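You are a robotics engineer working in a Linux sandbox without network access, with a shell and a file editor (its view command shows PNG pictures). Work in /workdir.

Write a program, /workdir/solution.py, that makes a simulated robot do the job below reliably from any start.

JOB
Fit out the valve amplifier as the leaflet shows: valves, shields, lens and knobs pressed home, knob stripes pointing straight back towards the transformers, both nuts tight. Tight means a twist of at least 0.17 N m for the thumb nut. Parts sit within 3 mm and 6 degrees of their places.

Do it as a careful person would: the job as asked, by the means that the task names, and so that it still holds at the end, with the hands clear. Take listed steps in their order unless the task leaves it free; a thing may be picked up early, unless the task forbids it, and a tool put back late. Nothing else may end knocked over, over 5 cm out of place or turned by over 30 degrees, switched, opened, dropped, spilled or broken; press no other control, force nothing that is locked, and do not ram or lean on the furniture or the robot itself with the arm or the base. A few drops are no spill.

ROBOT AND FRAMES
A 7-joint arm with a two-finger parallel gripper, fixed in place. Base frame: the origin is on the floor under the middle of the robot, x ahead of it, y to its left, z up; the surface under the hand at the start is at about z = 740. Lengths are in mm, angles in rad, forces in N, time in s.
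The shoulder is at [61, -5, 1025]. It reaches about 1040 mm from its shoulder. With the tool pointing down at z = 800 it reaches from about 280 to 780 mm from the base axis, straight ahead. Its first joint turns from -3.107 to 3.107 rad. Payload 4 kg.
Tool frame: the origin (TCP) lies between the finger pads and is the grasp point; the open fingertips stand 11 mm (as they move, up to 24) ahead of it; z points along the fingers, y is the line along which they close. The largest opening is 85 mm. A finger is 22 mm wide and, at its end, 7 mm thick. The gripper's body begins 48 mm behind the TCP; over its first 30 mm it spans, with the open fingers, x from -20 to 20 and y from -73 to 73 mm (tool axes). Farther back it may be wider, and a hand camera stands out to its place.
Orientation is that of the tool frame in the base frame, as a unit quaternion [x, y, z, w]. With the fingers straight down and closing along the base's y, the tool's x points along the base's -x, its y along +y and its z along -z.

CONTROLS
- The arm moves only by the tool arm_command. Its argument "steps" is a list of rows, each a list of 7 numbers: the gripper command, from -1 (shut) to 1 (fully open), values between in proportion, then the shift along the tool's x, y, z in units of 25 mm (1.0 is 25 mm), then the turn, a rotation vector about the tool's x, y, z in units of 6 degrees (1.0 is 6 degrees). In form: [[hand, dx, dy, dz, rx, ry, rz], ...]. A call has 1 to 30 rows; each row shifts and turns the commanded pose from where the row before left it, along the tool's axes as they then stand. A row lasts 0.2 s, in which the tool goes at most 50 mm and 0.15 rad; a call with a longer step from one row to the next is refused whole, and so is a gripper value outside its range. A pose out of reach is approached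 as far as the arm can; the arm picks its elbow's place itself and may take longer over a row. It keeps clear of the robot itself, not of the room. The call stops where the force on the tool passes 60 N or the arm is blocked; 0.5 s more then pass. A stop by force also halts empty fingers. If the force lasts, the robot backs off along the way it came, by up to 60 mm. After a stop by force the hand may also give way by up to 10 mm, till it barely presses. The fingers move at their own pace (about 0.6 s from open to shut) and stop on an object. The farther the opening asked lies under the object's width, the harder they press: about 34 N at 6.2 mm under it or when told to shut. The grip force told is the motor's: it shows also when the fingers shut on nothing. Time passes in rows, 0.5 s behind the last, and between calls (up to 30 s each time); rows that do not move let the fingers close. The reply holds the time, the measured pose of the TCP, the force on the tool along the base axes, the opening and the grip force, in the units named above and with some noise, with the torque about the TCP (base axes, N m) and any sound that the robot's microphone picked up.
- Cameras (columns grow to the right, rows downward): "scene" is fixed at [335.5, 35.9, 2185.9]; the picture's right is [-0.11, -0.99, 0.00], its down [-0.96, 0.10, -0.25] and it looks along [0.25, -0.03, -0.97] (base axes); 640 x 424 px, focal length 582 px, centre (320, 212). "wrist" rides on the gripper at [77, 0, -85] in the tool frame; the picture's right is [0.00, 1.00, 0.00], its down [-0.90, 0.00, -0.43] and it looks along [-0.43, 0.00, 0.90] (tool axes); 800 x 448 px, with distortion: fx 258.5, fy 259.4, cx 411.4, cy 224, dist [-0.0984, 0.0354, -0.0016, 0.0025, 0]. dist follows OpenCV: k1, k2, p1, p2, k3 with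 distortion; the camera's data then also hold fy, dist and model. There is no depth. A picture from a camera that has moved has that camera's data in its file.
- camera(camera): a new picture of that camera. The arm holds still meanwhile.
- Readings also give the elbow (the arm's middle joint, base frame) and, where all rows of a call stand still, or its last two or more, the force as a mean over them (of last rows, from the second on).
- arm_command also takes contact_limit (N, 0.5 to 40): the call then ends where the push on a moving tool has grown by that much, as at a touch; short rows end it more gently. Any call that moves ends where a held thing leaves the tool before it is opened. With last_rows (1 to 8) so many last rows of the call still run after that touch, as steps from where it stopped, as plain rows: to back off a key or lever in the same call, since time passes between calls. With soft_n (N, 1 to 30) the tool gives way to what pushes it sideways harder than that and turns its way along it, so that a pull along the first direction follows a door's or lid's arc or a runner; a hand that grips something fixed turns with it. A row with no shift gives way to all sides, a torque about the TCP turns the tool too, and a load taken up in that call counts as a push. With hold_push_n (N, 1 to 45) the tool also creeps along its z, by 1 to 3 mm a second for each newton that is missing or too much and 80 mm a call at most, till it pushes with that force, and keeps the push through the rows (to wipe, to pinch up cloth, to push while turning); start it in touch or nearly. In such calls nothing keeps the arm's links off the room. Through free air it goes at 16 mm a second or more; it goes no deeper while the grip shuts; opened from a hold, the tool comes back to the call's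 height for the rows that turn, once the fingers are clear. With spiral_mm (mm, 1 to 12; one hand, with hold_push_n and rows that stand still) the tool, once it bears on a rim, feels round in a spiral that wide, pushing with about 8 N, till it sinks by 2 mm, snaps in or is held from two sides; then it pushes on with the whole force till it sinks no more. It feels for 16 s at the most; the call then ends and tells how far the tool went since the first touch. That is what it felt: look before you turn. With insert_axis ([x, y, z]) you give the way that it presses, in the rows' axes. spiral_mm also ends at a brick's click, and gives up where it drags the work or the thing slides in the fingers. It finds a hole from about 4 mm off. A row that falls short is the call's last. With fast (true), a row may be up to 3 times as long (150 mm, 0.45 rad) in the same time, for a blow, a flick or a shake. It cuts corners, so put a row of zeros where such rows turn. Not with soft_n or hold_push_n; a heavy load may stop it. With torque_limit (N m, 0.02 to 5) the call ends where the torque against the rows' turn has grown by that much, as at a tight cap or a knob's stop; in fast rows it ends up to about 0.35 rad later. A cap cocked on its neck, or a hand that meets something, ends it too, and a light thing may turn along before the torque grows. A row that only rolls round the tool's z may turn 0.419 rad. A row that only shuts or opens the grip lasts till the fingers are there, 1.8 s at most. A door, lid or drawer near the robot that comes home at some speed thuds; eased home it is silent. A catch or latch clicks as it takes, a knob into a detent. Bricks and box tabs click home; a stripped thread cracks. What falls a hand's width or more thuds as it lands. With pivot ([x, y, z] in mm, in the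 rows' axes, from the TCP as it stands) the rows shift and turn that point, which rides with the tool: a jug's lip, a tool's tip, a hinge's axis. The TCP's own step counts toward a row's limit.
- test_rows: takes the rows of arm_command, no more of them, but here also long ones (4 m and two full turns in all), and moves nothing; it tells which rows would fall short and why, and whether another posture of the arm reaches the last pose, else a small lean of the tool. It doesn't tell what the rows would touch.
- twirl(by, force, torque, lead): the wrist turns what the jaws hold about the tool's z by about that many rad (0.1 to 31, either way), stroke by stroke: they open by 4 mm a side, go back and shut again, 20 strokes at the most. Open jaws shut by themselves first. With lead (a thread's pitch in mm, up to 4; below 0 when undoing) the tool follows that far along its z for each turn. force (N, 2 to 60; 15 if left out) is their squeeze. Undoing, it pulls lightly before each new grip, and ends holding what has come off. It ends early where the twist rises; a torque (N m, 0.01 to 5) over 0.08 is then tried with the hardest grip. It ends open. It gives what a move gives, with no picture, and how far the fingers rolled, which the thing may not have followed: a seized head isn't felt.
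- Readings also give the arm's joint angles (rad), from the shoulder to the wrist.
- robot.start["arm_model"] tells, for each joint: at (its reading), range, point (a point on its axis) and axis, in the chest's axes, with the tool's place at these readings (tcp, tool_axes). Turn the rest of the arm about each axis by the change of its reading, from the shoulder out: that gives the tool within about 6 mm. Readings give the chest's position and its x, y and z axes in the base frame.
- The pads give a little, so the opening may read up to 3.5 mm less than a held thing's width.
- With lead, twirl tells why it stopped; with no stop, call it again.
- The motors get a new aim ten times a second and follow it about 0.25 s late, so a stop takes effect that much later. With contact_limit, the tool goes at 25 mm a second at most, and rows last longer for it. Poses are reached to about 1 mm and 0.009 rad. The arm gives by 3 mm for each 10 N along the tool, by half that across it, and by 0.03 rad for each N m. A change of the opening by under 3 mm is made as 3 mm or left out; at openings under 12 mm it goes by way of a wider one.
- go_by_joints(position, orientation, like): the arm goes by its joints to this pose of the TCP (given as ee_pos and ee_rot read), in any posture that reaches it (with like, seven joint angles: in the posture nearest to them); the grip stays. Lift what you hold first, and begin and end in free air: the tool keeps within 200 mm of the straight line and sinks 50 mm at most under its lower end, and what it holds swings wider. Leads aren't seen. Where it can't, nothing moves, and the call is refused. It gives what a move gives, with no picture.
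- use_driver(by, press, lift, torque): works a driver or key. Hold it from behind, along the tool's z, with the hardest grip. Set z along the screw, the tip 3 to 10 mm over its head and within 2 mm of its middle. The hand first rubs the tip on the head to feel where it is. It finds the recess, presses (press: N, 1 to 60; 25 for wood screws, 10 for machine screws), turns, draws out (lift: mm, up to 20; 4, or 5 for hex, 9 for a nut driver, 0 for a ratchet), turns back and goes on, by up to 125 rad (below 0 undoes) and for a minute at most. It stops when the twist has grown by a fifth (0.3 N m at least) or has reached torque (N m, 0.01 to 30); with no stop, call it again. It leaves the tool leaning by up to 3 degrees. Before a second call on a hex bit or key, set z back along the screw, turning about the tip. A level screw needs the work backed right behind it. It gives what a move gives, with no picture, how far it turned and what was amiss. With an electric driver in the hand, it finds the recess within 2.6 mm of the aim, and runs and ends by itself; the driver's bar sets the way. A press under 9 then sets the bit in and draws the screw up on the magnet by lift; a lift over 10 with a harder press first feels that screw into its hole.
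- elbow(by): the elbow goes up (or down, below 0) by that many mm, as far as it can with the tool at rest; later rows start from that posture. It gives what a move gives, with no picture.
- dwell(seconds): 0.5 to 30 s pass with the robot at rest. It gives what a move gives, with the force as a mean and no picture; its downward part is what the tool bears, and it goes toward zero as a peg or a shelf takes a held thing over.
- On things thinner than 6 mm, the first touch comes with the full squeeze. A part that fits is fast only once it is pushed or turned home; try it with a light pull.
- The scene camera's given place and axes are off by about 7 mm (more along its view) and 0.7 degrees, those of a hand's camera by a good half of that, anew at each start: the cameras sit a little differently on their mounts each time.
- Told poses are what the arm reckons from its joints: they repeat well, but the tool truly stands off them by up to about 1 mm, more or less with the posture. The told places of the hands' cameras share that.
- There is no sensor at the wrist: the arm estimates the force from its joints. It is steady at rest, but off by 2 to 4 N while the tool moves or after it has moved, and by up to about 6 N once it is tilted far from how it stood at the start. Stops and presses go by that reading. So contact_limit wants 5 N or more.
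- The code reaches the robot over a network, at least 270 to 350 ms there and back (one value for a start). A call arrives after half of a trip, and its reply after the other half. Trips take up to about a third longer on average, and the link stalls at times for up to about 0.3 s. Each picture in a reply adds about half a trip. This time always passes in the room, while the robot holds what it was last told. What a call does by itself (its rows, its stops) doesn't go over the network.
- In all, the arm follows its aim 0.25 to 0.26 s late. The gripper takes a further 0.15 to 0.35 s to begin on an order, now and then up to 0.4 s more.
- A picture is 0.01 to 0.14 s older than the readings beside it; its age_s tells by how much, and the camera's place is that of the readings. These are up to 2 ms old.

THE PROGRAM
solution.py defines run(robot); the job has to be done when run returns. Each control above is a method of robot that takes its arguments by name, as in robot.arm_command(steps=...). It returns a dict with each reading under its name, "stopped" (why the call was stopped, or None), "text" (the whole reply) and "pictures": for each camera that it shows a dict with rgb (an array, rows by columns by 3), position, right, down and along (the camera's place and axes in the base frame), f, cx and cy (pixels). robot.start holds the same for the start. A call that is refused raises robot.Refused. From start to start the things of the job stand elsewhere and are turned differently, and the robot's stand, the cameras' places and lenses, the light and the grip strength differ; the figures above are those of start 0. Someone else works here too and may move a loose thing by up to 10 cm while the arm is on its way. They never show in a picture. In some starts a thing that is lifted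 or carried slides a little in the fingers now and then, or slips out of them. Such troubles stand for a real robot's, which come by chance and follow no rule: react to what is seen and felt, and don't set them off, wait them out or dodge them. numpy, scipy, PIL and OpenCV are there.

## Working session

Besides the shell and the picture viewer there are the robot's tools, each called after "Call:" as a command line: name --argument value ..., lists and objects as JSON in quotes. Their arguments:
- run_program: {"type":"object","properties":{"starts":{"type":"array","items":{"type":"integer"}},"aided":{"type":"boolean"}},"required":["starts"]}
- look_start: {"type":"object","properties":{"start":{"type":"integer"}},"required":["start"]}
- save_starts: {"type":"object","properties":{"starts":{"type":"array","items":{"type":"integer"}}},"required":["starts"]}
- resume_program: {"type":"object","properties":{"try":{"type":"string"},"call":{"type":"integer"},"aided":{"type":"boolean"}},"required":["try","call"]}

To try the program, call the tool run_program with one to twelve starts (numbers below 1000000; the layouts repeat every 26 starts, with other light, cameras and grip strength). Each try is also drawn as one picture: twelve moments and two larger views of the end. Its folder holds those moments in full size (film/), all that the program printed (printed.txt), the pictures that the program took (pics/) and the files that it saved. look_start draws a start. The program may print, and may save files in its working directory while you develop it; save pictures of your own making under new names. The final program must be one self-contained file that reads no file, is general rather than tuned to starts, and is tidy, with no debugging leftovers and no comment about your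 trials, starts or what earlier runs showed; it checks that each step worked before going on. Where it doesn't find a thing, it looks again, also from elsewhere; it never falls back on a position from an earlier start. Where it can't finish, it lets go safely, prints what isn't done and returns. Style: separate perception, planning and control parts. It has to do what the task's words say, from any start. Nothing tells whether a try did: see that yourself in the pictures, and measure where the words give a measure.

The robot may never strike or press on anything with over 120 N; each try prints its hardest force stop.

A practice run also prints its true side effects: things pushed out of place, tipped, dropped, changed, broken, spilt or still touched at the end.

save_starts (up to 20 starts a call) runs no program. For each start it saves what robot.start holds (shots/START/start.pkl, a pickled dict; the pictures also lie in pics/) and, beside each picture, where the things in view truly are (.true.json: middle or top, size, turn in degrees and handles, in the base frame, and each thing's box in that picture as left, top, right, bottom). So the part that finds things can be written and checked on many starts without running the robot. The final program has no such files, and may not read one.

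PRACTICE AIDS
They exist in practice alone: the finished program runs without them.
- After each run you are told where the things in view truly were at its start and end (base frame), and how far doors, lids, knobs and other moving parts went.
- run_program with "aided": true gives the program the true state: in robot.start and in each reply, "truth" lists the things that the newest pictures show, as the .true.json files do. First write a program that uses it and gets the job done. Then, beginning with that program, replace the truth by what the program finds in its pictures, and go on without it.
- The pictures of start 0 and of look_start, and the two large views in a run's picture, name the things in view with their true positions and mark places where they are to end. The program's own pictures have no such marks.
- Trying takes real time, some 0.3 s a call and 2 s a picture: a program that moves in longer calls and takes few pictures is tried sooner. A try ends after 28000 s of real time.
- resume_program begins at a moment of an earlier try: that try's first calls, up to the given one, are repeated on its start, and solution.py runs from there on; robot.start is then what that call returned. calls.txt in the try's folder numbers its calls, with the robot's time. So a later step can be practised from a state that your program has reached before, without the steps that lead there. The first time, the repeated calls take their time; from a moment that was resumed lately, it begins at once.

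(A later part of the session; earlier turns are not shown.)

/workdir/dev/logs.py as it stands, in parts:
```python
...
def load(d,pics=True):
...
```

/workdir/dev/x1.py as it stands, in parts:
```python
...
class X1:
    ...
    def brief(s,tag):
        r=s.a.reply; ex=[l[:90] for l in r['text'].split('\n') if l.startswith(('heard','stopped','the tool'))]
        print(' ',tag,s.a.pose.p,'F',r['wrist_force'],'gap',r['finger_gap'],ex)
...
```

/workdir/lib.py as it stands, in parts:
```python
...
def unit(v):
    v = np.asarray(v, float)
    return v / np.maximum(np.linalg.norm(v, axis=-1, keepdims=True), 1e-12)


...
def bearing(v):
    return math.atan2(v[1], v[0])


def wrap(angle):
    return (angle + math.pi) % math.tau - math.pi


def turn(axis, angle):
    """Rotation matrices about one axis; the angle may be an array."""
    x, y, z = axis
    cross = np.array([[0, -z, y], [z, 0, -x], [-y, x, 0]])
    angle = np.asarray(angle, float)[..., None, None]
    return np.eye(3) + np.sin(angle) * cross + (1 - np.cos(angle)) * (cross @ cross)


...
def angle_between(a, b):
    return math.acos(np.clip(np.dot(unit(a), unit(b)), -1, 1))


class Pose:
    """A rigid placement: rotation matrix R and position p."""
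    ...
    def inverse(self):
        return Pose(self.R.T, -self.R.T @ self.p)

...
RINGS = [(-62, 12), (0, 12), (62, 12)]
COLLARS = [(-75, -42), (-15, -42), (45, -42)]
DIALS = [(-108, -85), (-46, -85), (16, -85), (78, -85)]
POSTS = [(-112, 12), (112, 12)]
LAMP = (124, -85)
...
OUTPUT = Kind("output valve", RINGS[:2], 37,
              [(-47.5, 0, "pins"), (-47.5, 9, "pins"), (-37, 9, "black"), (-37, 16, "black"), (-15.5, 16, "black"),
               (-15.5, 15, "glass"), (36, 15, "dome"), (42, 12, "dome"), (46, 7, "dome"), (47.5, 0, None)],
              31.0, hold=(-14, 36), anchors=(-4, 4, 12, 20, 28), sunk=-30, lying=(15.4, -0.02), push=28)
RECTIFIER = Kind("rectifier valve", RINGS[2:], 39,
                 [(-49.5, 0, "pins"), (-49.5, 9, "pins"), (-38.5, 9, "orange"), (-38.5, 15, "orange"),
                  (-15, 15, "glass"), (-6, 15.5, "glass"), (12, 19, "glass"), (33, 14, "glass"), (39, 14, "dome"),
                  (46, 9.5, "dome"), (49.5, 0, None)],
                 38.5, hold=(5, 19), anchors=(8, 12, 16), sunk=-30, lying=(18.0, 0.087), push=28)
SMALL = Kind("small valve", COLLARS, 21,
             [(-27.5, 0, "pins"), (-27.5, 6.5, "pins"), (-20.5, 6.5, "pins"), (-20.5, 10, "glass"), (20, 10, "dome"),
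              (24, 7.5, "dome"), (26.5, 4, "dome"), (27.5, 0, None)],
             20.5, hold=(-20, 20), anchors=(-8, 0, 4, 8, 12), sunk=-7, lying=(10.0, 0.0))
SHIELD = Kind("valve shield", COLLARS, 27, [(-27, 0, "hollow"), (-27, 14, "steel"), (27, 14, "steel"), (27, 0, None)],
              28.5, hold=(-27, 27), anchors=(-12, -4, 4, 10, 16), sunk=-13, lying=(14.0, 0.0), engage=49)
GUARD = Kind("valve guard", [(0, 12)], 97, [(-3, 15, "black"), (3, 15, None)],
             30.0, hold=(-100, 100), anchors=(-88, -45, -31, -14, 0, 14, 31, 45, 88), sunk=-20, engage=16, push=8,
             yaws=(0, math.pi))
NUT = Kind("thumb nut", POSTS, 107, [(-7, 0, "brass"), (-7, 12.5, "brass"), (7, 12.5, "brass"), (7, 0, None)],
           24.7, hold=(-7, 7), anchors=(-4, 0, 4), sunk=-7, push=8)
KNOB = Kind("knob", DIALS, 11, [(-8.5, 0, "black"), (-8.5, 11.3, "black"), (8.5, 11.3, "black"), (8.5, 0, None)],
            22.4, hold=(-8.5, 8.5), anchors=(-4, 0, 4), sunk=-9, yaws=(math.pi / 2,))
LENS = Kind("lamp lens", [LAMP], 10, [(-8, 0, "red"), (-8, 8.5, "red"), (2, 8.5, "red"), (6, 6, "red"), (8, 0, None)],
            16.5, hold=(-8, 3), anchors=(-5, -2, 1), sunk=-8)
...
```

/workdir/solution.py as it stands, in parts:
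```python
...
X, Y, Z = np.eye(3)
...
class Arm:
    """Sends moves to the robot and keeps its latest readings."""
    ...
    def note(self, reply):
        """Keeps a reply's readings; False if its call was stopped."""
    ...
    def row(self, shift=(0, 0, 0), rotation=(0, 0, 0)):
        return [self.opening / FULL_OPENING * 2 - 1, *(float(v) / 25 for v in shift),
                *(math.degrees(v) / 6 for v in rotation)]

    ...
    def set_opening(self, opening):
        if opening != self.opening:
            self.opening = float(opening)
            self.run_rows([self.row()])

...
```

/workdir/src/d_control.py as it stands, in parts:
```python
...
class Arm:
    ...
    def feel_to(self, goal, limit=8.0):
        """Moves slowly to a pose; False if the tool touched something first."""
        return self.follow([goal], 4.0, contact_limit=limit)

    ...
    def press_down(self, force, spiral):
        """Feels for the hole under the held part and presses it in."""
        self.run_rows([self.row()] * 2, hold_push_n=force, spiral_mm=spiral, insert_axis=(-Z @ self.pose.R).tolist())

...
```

Call:
run_program --starts '[7,14,0,23]' --aided true

```text
start 7: the program ran to its end; ended at 1037 s after 383 calls; force stops 0; side effects: none; picture: runs/020_start7/film.png
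truly, at the start (base frame, mm): valve amplifier middle [625.0, -10.0, 821.0], turned -90.0 degrees; valve guard middle [672.0, -320.0, 757.0], turned -83.0 degrees; small valve middle [719.0, 456.0, 750.0], turned -155.0 degrees; small valve middle [519.0, 423.0, 750.0], turned 94.0 degrees; small valve middle [444.0, 112.0, 750.0], turned -4.0 degrees; output valve middle [615.0, 457.0, 755.0], turned -114.0 degrees; output valve middle [744.0, 385.0, 755.0], turned -9.0 degrees; rectifier valve middle [428.0, 311.0, 758.0], turned 55.0 degrees; valve shield middle [739.0, 288.0, 754.0], turned -165.0 degrees; valve shield middle [679.0, 201.0, 754.0], turned -19.0 degrees; valve shield middle [380.0, 183.0, 754.0], turned -82.0 degrees; amplifier knob middle [340.0, -62.0, 748.0], turned -131.0 degrees; amplifier knob middle [399.0, -202.0, 748.0], turned 176.0 degrees; amplifier knob middle [457.0, -345.0, 748.0], turned -48.0 degrees; amplifier knob middle [549.0, -412.0, 748.0], turned -68.0 degrees; lamp lens middle [501.0, -317.0, 748.0], turned 99.0 degrees
truly, at the end (base frame, mm): valve amplifier middle [625.0, -10.0, 821.0], turned -90.0 degrees; valve guard middle [672.0, -320.0, 757.0], turned -83.0 degrees; small valve middle [583.0, 5.0, 813.0], turned 149.0 degrees; small valve middle [581.0, -55.0, 813.0], turned 132.0 degrees; small valve middle [583.0, 66.0, 813.0], turned 36.0 degrees; output valve middle [637.0, 52.0, 829.0], turned 119.0 degrees; output valve middle [637.0, -10.0, 829.0], turned 122.0 degrees; rectifier valve middle [637.0, -72.0, 831.0], turned 91.0 degrees; valve shield middle [739.0, 288.0, 754.0], turned -165.0 degrees; valve shield middle [679.0, 201.0, 754.0], turned -19.0 degrees; valve shield middle [380.0, 183.0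, 754.0], turned -82.0 degrees; amplifier knob middle [340.0, -62.0, 748.0], turned -131.0 degrees; amplifier knob middle [457.0, -345.0, 748.0], turned -48.0 degrees; amplifier knob middle [549.0, -412.0, 748.0], turned -68.0 degrees; lamp lens middle [501.0, -317.0, 748.0], turned 99.0 degrees; thumb nut middle [492.0, -214.0, 747.0], turned 105.0 degrees
Not done: a valve shield could not be fitted

start 14: the program ran to its end; ended at 1408 s after 535 calls; force stops 0; side effects: none; picture: runs/020_start14/film.png
truly, at the start (base frame, mm): valve amplifier middle [675.0, -10.0, 821.0], turned -90.0 degrees; valve guard middle [736.0, -338.0, 757.0], turned -107.0 degrees; small valve middle [593.0, 443.0, 750.0], turned -28.0 degrees; small valve middle [527.0, 348.0, 750.0], turned -165.0 degrees; small valve middle [824.0, 280.0, 750.0], turned -77.0 degrees; output valve middle [782.0, 210.0, 755.0], turned 116.0 degrees; output valve middle [479.0, 45.0, 755.0], turned -129.0 degrees; rectifier valve middle [419.0, 227.0, 758.0], turned 117.0 degrees; valve shield middle [777.0, 331.0, 754.0], turned 178.0 degrees; valve shield middle [713.0, 309.0, 754.0], turned 139.0 degrees; valve shield middle [484.0, 330.0, 754.0], turned 148.0 degrees; amplifier knob middle [521.0, -230.0, 748.0], turned 74.0 degrees; amplifier knob middle [626.0, -310.0, 748.0], turned 136.0 degrees; amplifier knob middle [559.0, -276.0, 748.0], turned -96.0 degrees; amplifier knob middle [645.0, -471.0, 748.0], turned 39.0 degrees; lamp lens middle [465.0, -396.0, 748.0], turned 0.0 degrees
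truly, at the end (base frame, mm): valve amplifier middle [675.0, -10.0, 821.0], turned -90.0 degrees; valve guard middle [736.0, -338.0, 757.0], turned -107.0 degrees; output valve middle [687.0, -10.0, 829.0], turned 109.0 degrees; rectifier valve middle [687.0, -73.0, 831.0], turned 77.0 degrees; valve shield middle [423.0, 308.0, 754.0], turned -140.0 degrees; valve shield middle [633.0, -55.0, 819.0], turned -141.0 degrees; amplifier knob middle [521.0, -230.0, 748.0], turned 74.0 degrees; amplifier knob middle [626.0, -310.0, 748.0], turned 136.0 degrees; amplifier knob middle [559.0, -276.0, 748.0], turned -96.0 degrees; amplifier knob middle [645.0, -471.0, 748.0], turned 39.0 degrees; lamp lens middle [465.0, -396.0, 748.0], turned 0.0 degrees; thumb nut middle [584.0, -211.0, 747.0], turned 90.0 degrees; valve rack middle [610.0, 287.0, 749.0], turned -90.0 degrees; short diffuser block middle [590.0, 555.0, 763.0], turned -93.0 degrees; tall diffuser block middle [685.0, 550.0, 788.0], turned 2.0 degrees; medium diffuser block middle [585.0, 650.0, 775.0], turned 93.0 degrees
Not done: a valve shield could not be fitted

start 0: the program ran to its end; ended at 2380 s after 871 calls; force stops 0; side effects: none; picture: runs/020_start0/film.png
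truly, at the start (base frame, mm): valve amplifier middle [737.0, -1.0, 821.0], turned -96.0 degrees; valve guard middle [751.0, -320.0, 757.0], turned -96.0 degrees; small valve middle [708.0, 435.0, 750.0], turned -129.0 degrees; small valve middle [538.0, 308.0, 750.0], turned 1.0 degrees; small valve middle [836.0, 214.0, 750.0], turned -26.0 degrees; output valve middle [857.0, 304.0, 755.0], turned 104.0 degrees; output valve middle [515.0, 201.0, 755.0], turned 75.0 degrees; rectifier valve middle [552.0, 123.0, 758.0], turned -41.0 degrees; valve shield middle [767.0, 369.0, 754.0], turned 29.0 degrees; valve shield middle [965.0, 306.0, 754.0], turned 34.0 degrees; valve shield middle [535.0, 13.0, 754.0], turned -174.0 degrees; amplifier knob middle [688.0, -269.0, 748.0], turned -102.0 degrees; amplifier knob middle [594.0, -250.0, 748.0], turned -140.0 degrees; amplifier knob middle [544.0, -243.0, 748.0], turned -112.0 degrees; amplifier knob middle [680.0, -461.0, 748.0], turned 164.0 degrees; lamp lens middle [593.0, -364.0, 748.0], turned -134.0 degrees
truly, at the end (base frame, mm): valve amplifier middle [737.0, -2.0, 821.0], turned -96.0 degrees; valve guard middle [751.0, -320.0, 757.0], turned -96.0 degrees; output valve middle [749.0, -3.0, 829.0], turned 101.0 degrees; output valve middle [755.0, 59.0, 829.0], turned 71.0 degrees; rectifier valve middle [744.0, -65.0, 831.0], turned 129.0 degrees; valve shield middle [483.0, 219.0, 754.0], turned -153.0 degrees; valve shield middle [965.0, 306.0, 754.0], turned 34.0 degrees; valve shield middle [703.0, 77.0, 819.0], turned 119.0 degrees; amplifier knob middle [688.0, -269.0, 748.0], turned -102.0 degrees; amplifier knob middle [594.0, -250.0, 748.0], turned -140.0 degrees; amplifier knob middle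 [544.0, -243.0, 748.0], turned -112.0 degrees; amplifier knob middle [680.0, -461.0, 748.0], turned 164.0 degrees; lamp lens middle [593.0, -364.0, 748.0], turned -134.0 degrees; thumb nut middle [522.0, -307.0, 747.0], turned 4.0 degrees; valve rack middle [660.0, 287.0, 749.0], turned -90.0 degrees
Not done: a valve shield could not be fitted

start 23: the program ran to its end; ended at 452 s after 203 calls; force stops 0; side effects: amp valve0 is still touched; picture: runs/020_start23/film.png
truly, at the start (base frame, mm): valve amplifier middle [704.0, 5.0, 821.0], turned 6.0 degrees; valve guard middle [777.0, -268.0, 757.0], turned -113.0 degrees; small valve middle [740.0, 247.0, 772.0], turned 132.0 degrees; small valve middle [637.0, 232.0, 750.0], turned 164.0 degrees; output valve middle [766.0, 451.0, 755.0], turned 91.0 degrees; output valve middle [796.0, 225.0, 755.0], turned -164.0 degrees; rectifier valve middle [592.0, 450.0, 758.0], turned 140.0 degrees; valve shield middle [533.0, 316.0, 754.0], turned 177.0 degrees; valve shield middle [882.0, 288.0, 754.0], turned -31.0 degrees; valve shield middle [836.0, 353.0, 754.0], turned 5.0 degrees; amplifier knob middle [670.0, -231.0, 748.0], turned -85.0 degrees; amplifier knob middle [674.0, -182.0, 748.0], turned -132.0 degrees; amplifier knob middle [553.0, -292.0, 748.0], turned -52.0 degrees; amplifier knob middle [669.0, -495.0, 748.0], turned -56.0 degrees; lamp lens middle [639.0, -398.0, 748.0], turned -86.0 degrees; thumb nut middle [585.0, -220.0, 747.0], turned -87.0 degrees
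truly, at the end (base frame, mm): valve amplifier middle [704.0, 5.0, 821.0], turned 6.0 degrees; valve guard middle [777.0, -268.0, 757.0], turned -113.0 degrees; small valve middle [753.0, -33.0, 985.0], turned 119.0 degrees; small valve middle [875.0, 224.0, 750.0], turned 49.0 degrees; small valve middle [637.0, 232.0, 750.0], turned 164.0 degrees; output valve middle [703.0, 17.0, 829.0], turned 167.0 degrees; output valve middle [641.0, 10.0, 829.0], turned -96.0 degrees; rectifier valve middle [764.0, 24.0, 831.0], turned -87.0 degrees; valve shield middle [533.0, 316.0, 754.0], turned 177.0 degrees; valve shield middle [882.0, 288.0, 754.0], turned -31.0 degrees; valve shield middle [836.0, 353.0, 754.0], turned 5.0 degrees; amplifier knob middle [670.0, -231.0, 748.0], turned -85.0 degrees; amplifier knob middle [674.0, -182.0, 748.0], turned -132.0 degrees; amplifier knob middle [553.0, -292.0, 748.0], turned -52.0 degrees; amplifier knob middle [669.0, -495.0, 748.0], turned -56.0 degrees; lamp lens middle [639.0, -398.0, 748.0], turned -86.0 degrees
Not done: there is no room to lay a part down
```

```bash
cd /workdir; for s in 7 14 0 23; do echo "== $s"; awk '{$1=$1};1' runs/020_start$s/say.txt | sed 's/\[ */[/g; s/  */ /g' | awk '/ (fit|fetch|shove|search)/{printf "\n"} {printf "%s | ", $0}' | cut -c1-260 | head -22; echo; done
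```

```text
== 7

35 output valve (-62, 12) fit [615. 456.] 5.2 | 39 seen 0.80 moved 1.6 1 | 44 gap 0.5 off [-0.3 0.2 0.2] | 55 touch [0.1 0.1 9.6] | 56 press [-1.3 -0.6 -2.5] True | 
60 output valve (0, 12) fit [743. 384.] 4.3 | 65 seen 0.78 moved 3.3 2 | 70 gap 0.2 off [-0.4 0.6 -0.2] | 75 refused [0.3 1. 0. 0.5 -0.6 1.3 1.2] [-0.4 0.4 0. 2. -1.5 0.7 -1. ] | 82 touch [0.9 -0. 5.3] | 83 press [2.2 0.9 3.1] False | 84 press [2.9 1.4 2.7] Fa
96 output valve (0, 12) fit [365. -500.] 3.4 | 101 seen 0.82 moved 3.8 1 | 106 gap -0.2 off [0.3 0.1 -1.1] | 116 touch [0. 0.5 11.2] | 117 press [0.2 0. 1.6] True | 
121 rectifier valve (62, 12) fit [427. 310.] 7.1 | 126 seen 0.80 moved 1.4 2 | 131 gap 0.3 off [-0.1 -0. -0.4] | 142 touch [1. 0. 8.8] | 143 press [0.5 -0.3 -0.5] True | 
147 small valve (-75, -42) fit [445. 111.] 5.4 | 152 seen 0.79 moved 1.5 1 | 157 gap 0.0 off [-0.6 0.6 -0.2] | 168 touch [0.2 -0.7 8.5] | 169 press [0. 2.9 -0.9] True | 
173 small valve (45, -42) fit [519. 421.] 7.9 | 179 seen 0.75 moved 2.4 1 | 184 gap 0.0 off [-0.6 0.5 -0.4] | 194 touch [0.3 -0.1 7.5] | 195 press [1.4 2.5 5.6] False | 196 press [-3. -2.4 5. ] False | 197 press [-1.7 3.8 4.1] False | 205 laid [-0.6 0.1 -0.7] 
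208 small valve (45, -42) fit [365. -500.] 4.9 | 213 seen 0.78 moved 5.5 0 | 218 gap -0.4 off [0.2 0.3 0.3] | 229 touch [0.5 0.3 7.6] | 230 press [0.2 1.8 5.9] False | 231 press [1.8 2.3 5.4] False | 232 press [-3.6 2.3 -0.4] True | 
236 small valve fetch [718. 455.] 5.3 | 241 seen 0.80 moved 1.6 0 | 246 gap -0.4 off [-0.1 -0.1 -0.7] | 254 laid [-0.3 -0.6 -0.8] | 
257 small valve (-15, -42) fit [335. 450.] 5.1 | 263 seen 0.85 moved 5.0 0 | 268 gap -0.4 off [-0.5 -0.4 0.3] | 279 touch [0.6 -0.7 11.9] | 280 press [-1.5 -0.2 0.1] True | 
284 valve shield (-75, -42) fit [381. 184.] 3.9 | 290 seen 0.83 moved 0.5 177 | 290 plan lost | 
292 valve shield (-75, -42) fit [380. 184.] 4.9 | 297 seen 0.79 moved 0.3 180 | 297 plan lost | 
299 valve shield (-75, -42) fit [381. 184.] 4.6 | 304 seen 0.83 moved 0.5 180 | 304 plan lost | 
306 valve shield (-75, -42) fit [380. 184.] 4.9 | 311 seen 0.79 moved 0.6 180 | 311 plan lost | 
313 valve shield (-75, -42) fit [381. 184.] 4.6 | 318 seen 0.83 moved 0.9 180 | 318 plan lost | 
320 valve shield (-75, -42) fit [380. 184.] 4.9 | 325 seen 0.78 moved 0.6 179 | 325 plan lost | 
327 valve shield (-75, -42) fit [381. 184.] 4.6 | 332 seen 0.83 moved 0.6 179 | 332 plan lost | 
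334 valve shield (-75, -42) fit [380. 184.] 4.9 | 339 seen 0.79 moved 0.7 180 | 339 plan lost | 
341 valve shield (-75, -42) fit [381. 184.] 4.6 | 346 seen 0.84 moved 0.6 180 | 346 plan lost | 
348 valve shield (-75, -42) fit [380. 184.] 4.9 | 353 seen 0.78 moved 0.6 180 | 353 plan lost | 
355 valve shield (-75, -42) fit [381. 184.] 4.6 | 360 seen 0.84 moved 0.7 180 | 360 plan lost | 
362 valve shield (-75, -42) fit [380. 184.] 4.9 | 367 seen 0.78 moved 0.7 180 | 367 plan lost | 

== 14

35 output valve (-62, 12) fit [480. 45.] 5.4 | 39 seen 0.82 moved 0.4 1 | 43 gap 0.6 off [-0.2 1. 0.3] | 54 touch [-0.2 1.2 8.7] | 55 press [-1.5 -1.7 -1.3] True | 
59 output valve fetch [782. 209.] 3.3 | 64 seen 0.79 moved 1.8 0 | 69 gap 1.0 off [-0.6 -0.1 0.3] | 77 laid [0.7 0.3 0.2] | 
80 output valve (0, 12) fit [405. -289.] 4.4 | 86 seen 0.80 moved 4.9 1 | 90 gap 0.3 off [0.4 -0.3 0.8] | 101 touch [-0.4 0.2 9.8] | 102 press [-1.4 -0.3 -0.6] True | 
106 rectifier valve (62, 12) fit [420. 227.] 7.2 | 111 seen 0.78 moved 1.4 2 | 116 gap -0.1 off [0.5 1.1 -0.3] | 127 touch [0.8 0.8 9.9] | 128 press [1. 0.3 5.5] False | 129 press [-3.4 -0.8 4.9] False | 130 press [-5.5 -0.6 4.5] False | 138 laid [-0. 0.1 6.4]
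141 rectifier valve (62, 12) fit [405. -289.] 6.1 | 146 seen 0.82 moved 3.0 1 | 151 gap -0.4 off [0.2 -0.1 0.4] | 162 touch [1. 0.9 7.7] | 163 press [3.6 1.3 6.4] False | 164 press [11.3 -0.5 6.6] False | 165 press [12.5 -2.6 5.9] False | 173 laid [-0.1 1.1 -0
176 rectifier valve (62, 12) fit [405. -289.] 5.5 | 181 seen 0.52 moved 16.3 8 | 
188 rectifier valve (62, 12) fit [391. -272.] 5.8 | 192 seen 0.82 moved 0.4 1 | 197 gap 0.3 off [0.9 -0.8 1.2] | 208 touch [-1.3 -1.1 8.6] | 209 press [-0.8 -0.5 0.1] True | 
213 small valve (-75, -42) fit [527. 347.] 6.5 | 218 seen 0.78 moved 2.0 0 | 222 gap -0.1 off [0.6 -0.4 -0.4] | 232 touch [-0.5 -0.4 8.3] | 233 press [-2.3 -0. -0.2] True | 
237 small valve (45, -42) fit [594. 442.] 5.4 | 243 seen 0.76 moved 0.7 2 | 248 gap -0.1 off [0.2 -0.2 0. ] | 258 touch [-0.5 -0.1 7.4] | 259 press [-2.3 -0.4 4.2] False | 260 press [-3.7 -0.9 1.8] False | 261 press [-4.2 -1.2 1.6] False | 269 laid [-0.5 0.5 -
272 small valve (45, -42) fit [405. -289.] 4.2 | 277 seen 0.84 moved 5.2 1 | 282 gap 0.2 off [1. -0.3 0.8] | 293 touch [0.4 0.8 13.8] | 294 press [-1.9 -1.4 1.2] True | 
298 small valve (-15, -42) fit [823. 279.] 7.1 | 304 seen 0.81 moved 1.5 3 | 307 gap -0.1 off [-0.1 -0.4 -0.4] | 318 touch [-0.3 -0.4 7.8] | 319 press [-0.7 1. 5.5] False | 320 press [-2.6 0.8 3.3] False | 321 press [1.7 1.1 3.5] False | 330 laid [0.8 0.6 -0.6
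333 small valve (-15, -42) fit [395. 451.] 5.3 | 338 seen 0.77 moved 5.3 0 | 343 gap -0.1 off [-0.6 0.8 -0.1] | 354 touch [-0.1 0. 7.3] | 355 press [-1.2 -1.5 -1.2] True | 
359 valve shield (-75, -42) fit [484. 329.] 4.6 | 364 seen 0.71 moved 2.3 2 | 369 gap -0.4 off [0.1 -0.1 -0.1] | 374 refused [1.1 0.5 0.2 1.4 0.5 1.2 -1.7] [0.6 0.7 -0. 1.5 1.1 1.3 1. ] | 381 touch [0.2 -0.3 0.3] | 382 press [-0.8 -0.1 -1.5] True | 
386 valve shield (45, -42) fit [713. 308.] 4.2 | 391 seen 0.79 moved 2.9 0 | 396 gap -0.1 off [0.8 -1.2 -0.2] | 409 touch [-0.3 -0.3 10.5] | 410 press [-1. -0.1 -2.3] True | 
414 valve shield (-15, -42) fit [779. 333.] 5.6 | 422 seen 0.74 moved 0.7 172 | 422 plan lost | 
424 valve shield fetch [778. 333.] 2.2 | 428 seen 0.60 moved 1.2 166 | 433 gap -0.4 off [-0.1 0.5 0.2] | 441 laid [0.2 -0.7 -1. ] | 
452 valve shield (-15, -42) fit [424. 308.] 4.4 | 456 seen 0.81 moved 0.5 180 | 456 plan lost | 
458 valve shield (-15, -42) fit [424. 308.] 5.1 | 463 seen 0.77 moved 0.8 179 | 463 plan lost | 
465 valve shield (-15, -42) fit [424. 309.] 5.0 | 470 seen 0.82 moved 0.6 179 | 470 plan lost | 
472 valve shield (-15, -42) fit [424. 308.] 5.1 | 477 seen 0.79 moved 0.3 179 | 477 plan lost | 
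479 valve shield (-15, -42) fit [424. 309.] 5.0 | 484 seen 0.81 moved 0.2 179 | 484 plan lost | 

== 0

35 output valve (-62, 12) fit [514. 200.] 5.6 | 40 seen 0.85 moved 0.6 2 | 45 gap 0.2 off [-0.3 0.4 -0.7] | 57 touch [0.7 -0.4 6.5] | 58 press [-0.5 -0.1 -2.5] True | 
62 output valve fetch [855. 305.] 2.6 | 68 seen 0.86 moved 1.9 2 | 73 gap 0.2 off [-0. 0.1 0.1] | 81 laid [0.2 -0.1 -0.9] | 
84 output valve (0, 12) fit [447. 210.] 5.2 | 90 seen 0.84 moved 1.0 1 | 95 gap 0.2 off [-0.2 0.1 -0.6] | 105 touch [1. -0.6 7.5] | 106 press [-0.1 -0.8 -1.5] True | 
110 rectifier valve (62, 12) fit [552. 122.] 7.1 | 115 seen 0.78 moved 0.8 2 | 120 gap 0.0 off [0.3 0.4 -0.3] | 131 touch [0.1 -0.3 10.9] | 132 press [1.5 -2.8 3.3] False | 133 press [6.1 -4. 3.8] False | 134 press [4.4 -7.2 3.6] False | 142 laid [-0.1 -0.2 -1
145 rectifier valve (62, 12) fit [497. 140.] 5.7 | 150 seen 0.79 moved 2.1 5 | 155 gap -0.5 off [0.9 -0. -0. ] | 165 touch [0.5 -0.5 7. ] | 166 press [1. -1.2 3.7] False | 167 press [-5.6 -0.6 3.2] False | 168 press [-5.2 -4. 3.7] False | 176 laid [0.4 -0.1 4.
179 rectifier valve (62, 12) fit [497. 140.] 5.7 | 184 seen 0.79 moved 3.7 3 | 189 gap -0.5 off [0.1 0.7 0.1] | 200 touch [0.1 -0.8 8.9] | 201 press [0.2 -1. 3.3] False | 202 press [5.4 -3. 2.5] False | 203 press [-0.6 -5.5 3. ] False | 211 laid [1.5 -1.1 -0.5
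214 rectifier valve (62, 12) fit [497. 140.] 5.7 | 219 seen 0.78 moved 4.9 5 | 224 gap 0.2 off [1.5 0. 0.1] | 234 touch [0.9 -1.3 9.6] | 235 press [7. -2.1 4.6] False | 236 press [2. -3.5 4.5] False | 237 press [-3.6 -3. 3.3] False | 245 laid [0.5 -0.5 -0.9] |
248 rectifier valve (62, 12) fit [497. 140.] 5.7 | 253 seen 0.79 moved 5.8 3 | 258 gap 0.2 off [0.2 0.2 0.3] | 269 touch [0.1 -0.8 8.4] | 270 press [3. -2.4 4.4] False | 271 press [-3.2 -3.3 4.1] False | 272 press [-8.8 -2.7 3.5] False | 280 laid [-0. -0.4 -1.
283 rectifier valve (62, 12) fit [497. 140.] 5.7 | 288 seen 0.79 moved 3.0 4 | 293 gap 0.2 off [0.9 0.1 0.4] | 304 touch [0.2 -0.6 9.3] | 305 press [3. -1. 4.5] False | 306 press [1.5 -2.4 4.8] False | 307 press [-0.4 -4.5 4.2] False | 315 laid [0.7 -0.6 -0.6]
318 rectifier valve (62, 12) fit [497. 140.] 5.7 | 323 seen 0.80 moved 2.4 3 | 328 gap 0.2 off [1. 0.4 0.1] | 339 touch [1.2 -0.2 10.3] | 340 press [2.7 -0.6 2.3] False | 341 press [5.3 -3.2 3.2] False | 342 press [6.6 -5.9 3.3] False | 350 laid [0.1 1. -1.2] 
353 rectifier valve (62, 12) fit [497. 140.] 5.7 | 358 seen 0.79 moved 5.5 4 | 363 gap 0.2 off [-0.1 -0.1 -0. ] | 374 touch [1. -1.1 8.1] | 375 press [1.7 -2.3 4.1] False | 376 press [-1.7 -4.2 4.1] False | 377 press [-1.9 -8. 3.2] False | 385 laid [0.5 -0.6 -
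388 rectifier valve (62, 12) fit [497. 140.] 5.7 | 393 seen 0.79 moved 3.3 5 | 398 gap 0.2 off [0.3 0.4 0.8] | 409 touch [0.7 -0.9 8.4] | 410 press [0.3 -1.2 4.1] False | 411 press [-5.2 -0. 3.6] False | 412 press [-9.3 1.9 4.2] False | 420 laid [0.2 -0.3 -0.4
423 rectifier valve (62, 12) fit [497. 140.] 5.7 | 428 seen 0.80 moved 1.6 1 | 433 gap 0.2 off [-0.1 -0.1 -0.9] | 444 touch [-0.1 0.4 11.1] | 445 press [6.2 -4.1 4.4] False | 446 press [2.5 -6.4 5. ] False | 447 press [3.3 -10.3 4. ] False | 455 laid [-0.1 -0.
458 rectifier valve (62, 12) fit [497. 140.] 5.7 | 463 seen 0.80 moved 1.9 5 | 468 gap 0.2 off [-0.4 -0.4 0.2] | 479 touch [0.2 -0.9 10.6] | 480 press [2. -1.1 2.8] False | 481 press [-4.1 -0. 2.8] False | 482 press [-9.5 2.2 2.7] False | 490 laid [0.3 -0.7 -0
493 rectifier valve (62, 12) fit [497. 140.] 5.7 | 498 seen 0.80 moved 1.8 4 | 503 gap 0.2 off [-0.3 0.8 0.2] | 513 touch [0.7 -1.3 7.5] | 514 press [6. -3.2 3. ] False | 515 press [2.7 -3.7 4. ] False | 516 press [-0.7 -2.3 2.2] False | 524 laid [0.5 -0.4 -0.
527 rectifier valve (62, 12) fit [497. 140.] 5.7 | 532 seen 0.80 moved 3.2 0 | 537 gap 0.2 off [0.8 0.4 0.4] | 548 touch [0.6 -1. 9. ] | 549 press [5.8 -1.3 3.5] False | 550 press [8.7 -2.5 3.3] False | 551 press [13. -2.8 3. ] False | 559 laid [0.2 0.2 -0.8] 
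562 rectifier valve (62, 12) fit [497. 140.] 5.7 | 567 seen 0.80 moved 5.8 2 | 572 gap 0.2 off [0.1 0. -0.5] | 583 touch [0.8 -1.1 9.4] | 584 press [2. -1.9 -1.1] True | 
588 small valve (-75, -42) fit [536. 308.] 4.7 | 594 seen 0.77 moved 1.6 0 | 599 gap -0.2 off [0. -0.1 0.2] | 610 touch [-0.3 -1. 7.4] | 611 press [1. -2.2 5.6] False | 612 press [-0.3 1.8 4.8] False | 613 press [-2. -4.6 4.5] False | 621 laid [0.2 -0.3 -0.2] 
624 small valve (-75, -42) fit [457. 340.] 4.1 | 629 seen 0.75 moved 5.0 0 | 634 gap -0.2 off [0.7 0.1 -1.1] | 645 touch [0.2 0.8 13.1] | 646 press [0.2 -1.6 0.4] True | 
650 small valve (-15, -42) fit [707. 434.] 7.3 | 655 seen 0.77 moved 1.3 1 | 660 gap -0.5 off [-0.3 0.1 0. ] | 671 touch [0.2 -0.2 11.8] | 672 press [-1.4 -2.6 -1.3] True | 
676 small valve fetch [835. 214.] 7.0 | 682 seen 0.79 moved 2.0 1 | 687 gap -0.2 off [-0.4 -0.1 -0. ] | 695 laid [-0.1 -0.2 -1. ] | 

== 23

35 output valve fetch [766. 450.] 2.6 | 39 seen 0.83 moved 1.7 2 | 44 gap 0.6 off [-0. 0.8 0.9] | 53 laid [0.7 -0.2 -0.4] | 
56 output valve (0, 12) fit [505. -404.] 4.1 | 62 seen 0.77 moved 1.9 3 | 67 gap 0.3 off [-0.9 -0.3 -0.5] | 72 refused [-1.2 1. -0.2 0.7 -0.7 1.8 2. ] [-0.3 1. -0.1 0.6 -0.6 1.7 -1.4] | 79 touch [0.5 0.2 9.9] | 80 press [0.3 -0.7 0.5] True | 
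84 output valve shove [795. 224.] [14. 4. 0.] True | 89 seen 0.77 moved 2.9 2 | 
94 shoved [-0.4 -0.3 -9.2] | 
104 output valve fetch [813. 229.] 4.0 | 108 seen 0.85 moved 1.1 1 | 113 gap 0.3 off [-0.1 0.1 -0. ] | 121 laid [0.4 0.3 -1. ] | 
124 output valve (-62, 12) fit [505. -404.] 4.5 | 129 seen 0.81 moved 4.4 0 | 134 gap -0.3 off [0.7 0.3 0. ] | 145 touch [0.1 -0.1 9.3] | 146 press [0.5 -1.3 0.2] True | 
150 rectifier valve (62, 12) fit [592. 451.] 6.9 | 156 seen 0.82 moved 1.0 0 | 161 gap 0.4 off [-0.1 -0.1 -0.5] | 172 touch [-0.3 -1. 9.5] | 173 press [-0.4 -0.3 -0.1] True | 
177 small valve (45, -42) fit [741. 248.] 2.5 | 182 seen 0.70 moved 7.1 2 | 187 gap -0.5 off [0.3 0.3 -0. ] | 197 touch [-0.2 -0.1 4.3] | 198 press [1.3 4. -3.1] False | 199 press [-0.6 3.4 -3.1] False | 200 press [-2.5 2.9 -2.7] False | 
```

```bash
cd /workdir && for s in 7 14 0 23; do stat -c '%y %n' runs/020_start$s/pics/000_wrist.png runs/020_start$s/say.txt runs/020_start$s/film.png $(ls runs/020_start$s/pics/*png | sort | tail -1) | cut -c12-19,36-; done; cat > tmp/q3.py <<'EOF'
import sys; sys.path.insert(0,'.')
from dev.data import *
PL={OUTPUT:RINGS,RECTIFIER:RINGS,SMALL:COLLARS,SHIELD:COLLARS,KNOB:DIALS,NUT:POSTS,LENS:[LAMP],GUARD:[(0,12)]}
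for d in sys.argv[1:]:
    L=load(d,False); last=L[0][3]; print(d)
    A=[t for t in L[0][3]['truth'] if t['name']=='valve amplifier'][0]; amp=Pose(turn(Z,math.radians(A['yaw'])),[*A['centre'][:2],792])
    for i,(n,name,a,r) in enumerate(L):
        if not isinstance(r,dict): continue
        if 'ee_pos' in r: last=r
        if name=='camera' and i+2<len(L) and L[i+1][2].get('contact_limit')==6:
            T=Pose(Rotation.from_quat(last['ee_rot']).as_matrix(),last['ee_pos'])
            c=[t for t in r['truth'] if t['name'] in NAMES]
            t=min(c,key=lambda t:np.linalg.norm(T.inverse()(t['centre'])-[0,0,20])); k=NAMES[t['name']]
            off=min((np.array(t['centre'])-amp([*p,k.seat+k.rise]) for p in PL[k]),key=np.linalg.norm)
            h=unit(T.axis*[1,1,0]); res=[]
            for j in range(i+2,min(i+5,len(L))):
                if 'spiral_mm' not in L[j][2]: break
                tx=L[j][3]['text']; res.append(('SNAP' if 'snap' in tx else '')+''.join(l[:60] for l in tx.split('\n') if 'went since' in l).replace('the tool went since the first touch:','').replace(' ','')[:18]+('S' if 'sank' in tx else 'L' if 'slid' in tx else '?'))
            print(n,t['name'][:6],'off(al,lat,z)',np.round([off@h,off@np.cross(Z,h),off[2]],1),'tilt',t['tilt'],'yaw-h',round(math.degrees(wrap(math.radians(t['yaw']-90)-bearing(h)))),'slant',round(math.degrees(angle_between(T.axis,-Z))),'load',T.inverse()(t['centre']).round(0),*res)
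EOF
python tmp/q3.py runs/020_start7 runs/020_start14 runs/020_start0 runs/020_start23; python - <<'EOF'
import sys; sys.path.insert(0,'/workdir')
from dev.data import *
L=load('/workdir/runs/020_start14',False)
for n,name,a,r in L:
    if n in (127,128,129,130): print(n,r['text'][:900].replace('\n',' | '))
EOF
```

```text
00:00:00 runs/020_start7/pics/000_wrist.png
11:17:49 runs/020_start7/say.txt
00:00:00 runs/020_start7/film.png
00:00:00 runs/020_start7/pics/427_wrist.png
00:00:00 runs/020_start14/pics/000_wrist.png
11:23:59 runs/020_start14/say.txt
00:00:00 runs/020_start14/film.png
00:00:00 runs/020_start14/pics/587_wrist.png
00:00:00 runs/020_start0/pics/000_wrist.png
11:43:36 runs/020_start0/say.txt
00:00:00 runs/020_start0/film.png
00:00:00 runs/020_start0/pics/933_wrist.png
00:00:00 runs/020_start23/pics/000_wrist.png
11:09:34 runs/020_start23/say.txt
00:00:00 runs/020_start23/film.png
00:00:00 runs/020_start23/pics/238_wrist.png
runs/020_start7
54 output off(al,lat,z) [1.4 0.2 1. ] tilt 1 yaw-h -6 slant 54 load [-2. -0. 19.] SNAP[-1.3,-0.6,-10.4]S
81 output off(al,lat,z) [ 0.9 -0.5  1. ] tilt 1 yaw-h -13 slant 54 load [-0. -1. 16.] [1.4,1.0,-1.8]? [0.9,0.5,-0.5]? [-5.0,0.7,-0.4]?
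115 output off(al,lat,z) [-0.7  0.7 -2. ] tilt 1 yaw-h -13 slant 31 load [ 3.  1. 21.] SNAP[0.2,-0.4,-8.6]S
141 rectif off(al,lat,z) [-1.  0. -1.] tilt 1 yaw-h 1 slant 47 load [12. -0. 25.] SNAP[-0.3,-0.3,-9.1]S
167 small  off(al,lat,z) [ 0.  0. -2.] tilt 0 yaw-h 2 slant 67 load [-8. -0. 23.] SNAP[-0.3,3.5,-8.4]S
193 small  off(al,lat,z) [ 0.  0. -2.] tilt 1 yaw-h -10 slant 68 load [-7.  0. 25.] [1.2,2.8,-1.6]? [-4.3,-4.8,-0.5]? [1.3,6.2,-0.8]?
228 small  off(al,lat,z) [0.6 0.8 0. ] tilt 0 yaw-h 15 slant 30 load [-1.  0. 26.] [-0.2,1.9,-1.1]? [1.7,0.4,-0.4]? SNAP[-5.4,-0.2,-5.8]S
278 small  off(al,lat,z) [ 1.  -0.3  0. ] tilt 0 yaw-h 43 slant 30 load [-2. -1. 26.] SNAP[-2.4,0.8,-12.0]S
runs/020_start14
53 output off(al,lat,z) [ 1.4 -0.2  0. ] tilt 1 yaw-h -21 slant 54 load [ 3. -1. 22.] SNAP[-1.3,-2.3,-9.3]S
100 output off(al,lat,z) [ 0.9 -0.5  0. ] tilt 1 yaw-h -12 slant 31 load [-3. -1. 11.] SNAP[-0.8,-0.5,-8.7]S
126 rectif off(al,lat,z) [ 0.1  1.  -1. ] tilt 0 yaw-h -7 slant 55 load [ 9.  0. 23.] [0.1,-0.2,-4.1]? [-4.3,-1.0,-0.6]? [-1.9,0.3,-0.4]?
161 rectif off(al,lat,z) [ 0.6  0.8 -1. ] tilt 2 yaw-h -11 slant 25 load [12. -0. 31.] [2.3,0.4,-1.0]? [7.5,-1.9,0.3]? [1.4,-2.0,-0.7]?
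207 rectif off(al,lat,z) [ 1.4  0.4 -1. ] tilt 1 yaw-h 47 slant 17 load [ 4. -0. 26.] SNAP[0.0,0.4,-8.4]S
231 small  off(al,lat,z) [ 0.  0. -2.] tilt 0 yaw-h -55 slant 67 load [-8.  0. 23.] SNAP[-1.8,0.1,-7.8]S
257 small  off(al,lat,z) [0.5 0.9 0. ] tilt 1 yaw-h 4 slant 68 load [ 6.  1. 22.] [-1.8,-0.4,-1.7]? [-1.5,-0.5,-2.4]S [-0.5,-0.3,-0.1]S
292 small  off(al,lat,z) [ 1.4 -0.  -3. ] tilt 1 yaw-h -23 slant 30 load [-0. -0. 27.] SNAP[-2.3,-1.9,-12.3]S
317 small  off(al,lat,z) [-0.3  1.   0. ] tilt 1 yaw-h 9 slant 60 load [ 6. -0. 25.] [-0.5,1.3,-0.6]? [-2.1,0.0,-2.0]? [4.6,0.1,0.1]?
353 small  off(al,lat,z) [-0.  0. -1.] tilt 1 yaw-h 57 slant 30 load [-1. -0. 25.] SNAP[-0.8,-1.6,-6.8]S
380 valve  off(al,lat,z) [-0.9  0.5  2. ] tilt 0 yaw-h 85 slant 60 load [ 2. -0. 17.] SNAP[-1.1,0.1,-1.6]S
408 valve  off(al,lat,z) [ 1.4 -0.   2. ] tilt 1 yaw-h 86 slant 53 load [ 1. -0. 17.] SNAP[-0.8,0.2,-12.6]S
runs/020_start0
56 output off(al,lat,z) [-0.5  0.5  2. ] tilt 1 yaw-h -13 slant 61 load [ 2. -0. 20.] SNAP[-1.0,0.2,-8.8]S
104 output off(al,lat,z) [0.6 1.1 1. ] tilt 1 yaw-h -13 slant 54 load [ 0. -1. 16.] SNAP[-0.6,-0.3,-8.5]S
130 rectif off(al,lat,z) [-0.7  0.8  0. ] tilt 3 yaw-h 7 slant 47 load [12.  0. 25.] [1.5,-2.9,-7.7]S [4.2,-1.3,0.8]? [-1.4,-3.0,-0.3]?
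164 rectif off(al,lat,z) [-0.6  0.8  0. ] tilt 0 yaw-h 10 slant 40 load [11.  0. 27.] [0.5,-0.8,-2.4]? [-6.3,0.7,-0.7]? [0.1,-3.4,0.6]?
199 rectif off(al,lat,z) [-0.7  0.8  0. ] tilt 1 yaw-h 14 slant 40 load [11. -0. 28.] [0.3,-0.6,-4.6]? [5.0,-1.8,-0.8]? [-5.6,-2.6,0.4]?
233 rectif off(al,lat,z) [ 0.3  1.  -1. ] tilt 1 yaw-h 30 slant 40 load [11.  0. 28.] [6.7,-0.8,-4.4]? [-4.9,-1.4,0.1]? [-5.9,0.4,-1.2]?
268 rectif off(al,lat,z) [-0.6  0.8  0. ] tilt 0 yaw-h 52 slant 40 load [11. -0. 27.] [3.0,-1.7,-3.9]? [-6.2,-1.1,-0.4]? [-5.4,0.8,-0.7]?
303 rectif off(al,lat,z) [0.3 1.  0. ] tilt 0 yaw-h 52 slant 40 load [10. -0. 28.] [2.9,-0.4,-4.2]? [-1.5,-1.4,0.2]? [-1.7,-2.1,-0.5]?
338 rectif off(al,lat,z) [-0.4 -0.2 -1. ] tilt 0 yaw-h 51 slant 40 load [10. -1. 28.] [1.9,-0.4,-6.0]S [2.3,-2.1,0.9]? [1.3,-3.0,0.1]?
373 rectif off(al,lat,z) [-0.6  0.8  0. ] tilt 1 yaw-h 50 slant 40 load [10. -0. 28.] [0.7,-1.1,-4.2]? [-3.6,-1.9,0.1]? [-0.1,-3.7,-1.0]?
408 rectif off(al,lat,z) [0.3 1.  0. ] tilt 1 yaw-h 52 slant 40 load [10.  0. 27.] [-0.3,0.1,-3.8]? [-5.6,1.3,-0.4]? [-3.9,1.8,0.3]?
443 rectif off(al,lat,z) [-0.7  0.8  1. ] tilt 0 yaw-h 52 slant 40 load [11.  1. 27.] [6.2,-4.3,-6.6]S [-3.5,-2.3,0.7]? [0.8,-4.2,-1.2]?
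478 rectif off(al,lat,z) [-0.6  0.8 -1. ] tilt 1 yaw-h 50 slant 40 load [11. -0. 27.] [1.9,-0.8,-5.4]S [-6.4,1.3,0.0]? [-5.6,2.4,-0.1]?
512 rectif off(al,lat,z) [-0.6  0.8  1. ] tilt 1 yaw-h 52 slant 40 load [10.  0. 26.] [5.2,-2.1,-3.9]? [-3.3,-0.5,0.9]? [-3.2,1.3,-1.4]?
547 rectif off(al,lat,z) [0.6 0.  0. ] tilt 0 yaw-h 53 slant 40 load [10. -1. 28.] [5.0,0.4,-4.9]? [2.9,-1.3,-0.2]? [4.3,-0.4,-0.5]?
582 rectif off(al,lat,z) [-0.6  0.8  1. ] tilt 1 yaw-h 51 slant 40 load [10.  1. 27.] SNAP[1.3,-0.6,-9.0]S
609 small  off(al,lat,z) [-0.1 -0.  -1. ] tilt 1 yaw-h 2 slant 30 load [-2.  0. 26.] [1.3,-1.4,-1.0]? [-1.5,4.2,-0.8]? [-1.6,-6.3,-0.1]?
644 small  off(al,lat,z) [-2.2  0.4 -1. ] tilt 0 yaw-h 47 slant 30 load [ 0.  0. 26.] SNAP[-0.5,-2.1,-12.5]S
670 small  off(al,lat,z) [-0.3  1.  -1. ] tilt 0 yaw-h 11 slant 68 load [ 6.  0. 25.] SNAP[-2.0,-2.7,-13.1]S
726 small  off(al,lat,z) [ 0.3  0.5 -1. ] tilt 0 yaw-h -82 slant 30 load [-1.  0. 26.] SNAP[-1.7,-1.1,-12.2]S
752 valve  off(al,lat,z) [-1.   0.2  1. ] tilt 0 yaw-h 102 slant 67 load [ 2. -0. 18.] SNAP[-0.3,-1.8,-13.1]S
runs/020_start23
78 output off(al,lat,z) [ 0.1 -0.3 -2. ] tilt 1 yaw-h -13 slant 39 load [-1.  1. 13.] SNAP[-0.1,-0.9,-8.7]S
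144 output off(al,lat,z) [-0.4  0.1 -2. ] tilt 1 yaw-h 77 slant 61 load [17.  1. 24.] SNAP[0.5,-1.0,-8.8]S
171 rectif off(al,lat,z) [-1.4  1.  -1. ] tilt 1 yaw-h -102 slant 40 load [11.  0. 27.] SNAP[-0.1,0.6,-8.9]S
196 small  off(al,lat,z) [-1.3  0.7  6. ] tilt 4 yaw-h -39 slant 28 load [-6. -1. 14.] [1.7,4.1,-7.3]S [-2.0,-0.6,0.2]S [-1.7,-0.4,0.2]S
127 time_s: 291.4 | ee_pos: [673.6, -72.4, 859.3] | ee_rot: [-0.055, 0.886, 0.026, 0.46] | wrist_force: [-1.1, -3.0, 3.4] | torque: [0.14, -0.09, 0.35] | finger_gap: 38.4 | grasp_force: 43.5 | joint angles: [-0.023, 0.754, 0.354, 2.114, -2.478, 0.813, -0.459] | elbow: [350.0, -12.0, 1330.0] | joints allow a turn about the tool's z of: [3.491, -5.411] | chest position: [-0.2, -0.1, 1024.7] | chest axes: [[1.0, 0.0, 0.0], [0.0, 1.0, 0.0], [0.0, 0.0, 1.0]] | stopped in row 6: the force on the tool changed by as much as was asked; the commanded pose now lies on the row's line, as far along as the tool got
128 time_s: 308.8 | ee_pos: [673.8, -72.9, 854.9] | ee_rot: [-0.064, 0.883, 0.035, 0.464] | wrist_force: [-3.9, 0.2, 9.7] | mean force: [-2.69, -1.94, 9.96] | torque: [0.27, -0.06, 0.27] | finger_gap: 38.4 | grasp_force: 42.9 | joint angles: [-0.051, 0.773, 0.347, 2.107, -2.442, 0.85, -0.459] | elbow: [355.0, -21.1, 1324.0] | joints allow a turn about the tool's z of: [3.491, -5.411] | the tool went since the first touch: [0.1, -0.2, -4.1] | chest position: [-0.4, 0.0, 1024.7] | chest axes: [[1.0, 0.0, 0.0002], [0.0, 1.0, -0.0001], [-0.0002, 0.0001, 1.0]]
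129 time_s: 325.8 | ee_pos: [669.4, -74.0, 854.3] | ee_rot: [-0.054, 0.88, 0.038, 0.471] | wrist_force: [4.3, 5.4, 9.0] | mean force: [-2.24, 0.79, 9.99] | torque: [0.4, -0.08, 0.18] | finger_gap: 38.1 | grasp_force: 42.9 | joint angles: [-0.054, 0.782, 0.349, 2.129, -2.47, 0.89, -0.445] | elbow: [357.1, -22.0, 1322.1] | joints allow a turn about the tool's z of: [3.491, -5.411] | the tool went since the first touch: [-4.3, -1.0, -0.6] | chest position: [-0.3, 0.1, 1024.7] | chest axes: [[1.0, 0.0, 0.0001], [0.0, 1.0, -0.0002], [-0.0001, 0.0002, 1.0]]
130 time_s: 342.9 | ee_pos: [667.3, -73.8, 853.9] | ee_rot: [-0.064, 0.88, 0.036, 0.469] | wrist_force: [4.2, 0.7, 8.3] | mean force: [-0.89, 0.73, 9.91] | torque: [0.22, -0.45, 0.1] | finger_gap: 38.1 | grasp_force: 42.3 | joint angles: [-0.056, 0.78, 0.353, 2.133, -2.456, 0.892, -0.435] | elbow: [357.1, -22.0, 1322.1] | joints allow a turn about the tool's z of: [3.665, -5.236] | the tool went since the first touch: [-1.9, 0.3, -0.4] | chest position: [-0.2, 0.0, 1024.7] | chest axes: [[1.0, 0.0, 0.0], [0.0, 1.0, -0.0001], [0.0, 0.0001, 1.0]]
```

```bash
cd /workdir && mkdir -p tmp/nojob && cat > dev/exp.sh <<'EOF'
#!/bin/bash
# exp.sh FILE : library + experiment as solution.py
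cd /workdir; cat src/a*.py src/b*.py src/c*.py src/d*.py src/e*.py dev/x1.py "$1" dev/wrap.py > solution.py; python -c "import solution"
EOF
chmod +x dev/exp.sh; cat > dev/e12.py <<'EOF'
def run(robot):
    x=X1.__new__(X1); a=x.a=Arm(robot); a.opening=0; x.brief('start'); t=robot.start['time_s']
    for f in (16,24,30):
        r=robot.arm_command(steps=[a.row()]*3,hold_push_n=f,insert_axis=(-Z@a.pose.R).tolist()); a.note(r); x.brief(f'push {f} dt {r["time_s"]-t:.1f}'); t=r['time_s']
        if 'snap' in a.sounds: break
    a.set_opening(a.gap+14); x.brief('open')
EOF
dev/exp.sh dev/e12.py; sed -n '127p;258p' runs/020_start14/calls.txt | cut -c1-200;  sed -n '125,129p' runs/020_start14/calls.txt | cut -c1-120
```

```text
127 291.4 s arm_command
258 647.0 s arm_command
125 288.9 s arm_command
126 289.2 s camera
127 291.4 s arm_command
128 308.8 s arm_command
129 325.8 s arm_command
```

Call:
resume_program --try "020_start14" --call 127 --aided true

```text
start 14: the program crashed; ended at 292 s after 0 calls; force stops 0; side effects: amp valve5 is still touched; picture: runs/021_start14/film.png
truly, at the start (base frame, mm): valve amplifier middle [675.0, -10.0, 821.0], turned -90.0 degrees; valve guard middle [736.0, -338.0, 757.0], turned -107.0 degrees; small valve middle [593.0, 443.0, 750.0], turned -28.0 degrees; small valve middle [527.0, 348.0, 750.0], turned -165.0 degrees; small valve middle [824.0, 280.0, 750.0], turned -77.0 degrees; output valve middle [782.0, 210.0, 755.0], turned 116.0 degrees; output valve middle [479.0, 45.0, 755.0], turned -129.0 degrees; rectifier valve middle [419.0, 227.0, 758.0], turned 117.0 degrees; valve shield middle [777.0, 331.0, 754.0], turned 178.0 degrees; valve shield middle [713.0, 309.0, 754.0], turned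 139.0 degrees; valve shield middle [484.0, 330.0, 754.0], turned 148.0 degrees; amplifier knob middle [521.0, -230.0, 748.0], turned 74.0 degrees; amplifier knob middle [626.0, -310.0, 748.0], turned 136.0 degrees; amplifier knob middle [559.0, -276.0, 748.0], turned -96.0 degrees; amplifier knob middle [645.0, -471.0, 748.0], turned 39.0 degrees; lamp lens middle [465.0, -396.0, 748.0], turned 0.0 degrees
truly, at the end (base frame, mm): valve amplifier middle [675.0, -10.0, 821.0], turned -90.0 degrees; valve guard middle [736.0, -338.0, 757.0], turned -107.0 degrees; small valve middle [593.0, 443.0, 750.0], turned -28.0 degrees; small valve middle [527.0, 348.0, 750.0], turned -165.0 degrees; small valve middle [824.0, 280.0, 750.0], turned -77.0 degrees; output valve middle [687.0, -10.0, 829.0], turned 109.0 degrees; output valve middle [687.0, 52.0, 829.0], turned 122.0 degrees; rectifier valve middle [688.0, -71.0, 839.0], turned 90.0 degrees; valve shield middle [777.0, 331.0, 754.0], turned 178.0 degrees; valve shield middle [713.0, 309.0, 754.0], turned 139.0 degrees; valve shield middle [484.0, 330.0, 754.0], turned 148.0 degrees; amplifier knob middle [521.0, -230.0, 748.0], turned 74.0 degrees; amplifier knob middle [626.0, -310.0, 748.0], turned 136.0 degrees; amplifier knob middle [559.0, -276.0, 748.0], turned -96.0 degrees; amplifier knob middle [645.0, -471.0, 748.0], turned 39.0 degrees; lamp lens middle [465.0, -396.0, 748.0], turned 0.0 degrees
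Traceback (most recent call last):
  File "solution.py", line 1923, in run
    _plain_run(_Logged(robot))
    ~~~~~~~~~~^^^^^^^^^^^^^^^^
  File "solution.py", line 1882, in run
    x=X1.__new__(X1); a=x.a=Arm(robot); a.opening=0; x.brief('start'); t=robot.start['time_s']
                                                     ~~~~~~~^^^^^^^^^
  File "solution.py", line 1873, in brief
    r=s.a.reply; ex=[l[:90] for l in r['text'].split('\n') if l.startswith(('heard','stopped','the tool'))]
      ^^^^^^^^^
AttributeError: 'Arm' object has no attribute 'reply'
```

```bash
cd /workdir && cat >> dev/x1.py <<'EOF'
_note=Arm.note
def _n2(self,reply): self.reply=reply; return _note(self,reply)
Arm.note=_n2
EOF
dev/exp.sh dev/e12.py
```

```text
(no output)
```

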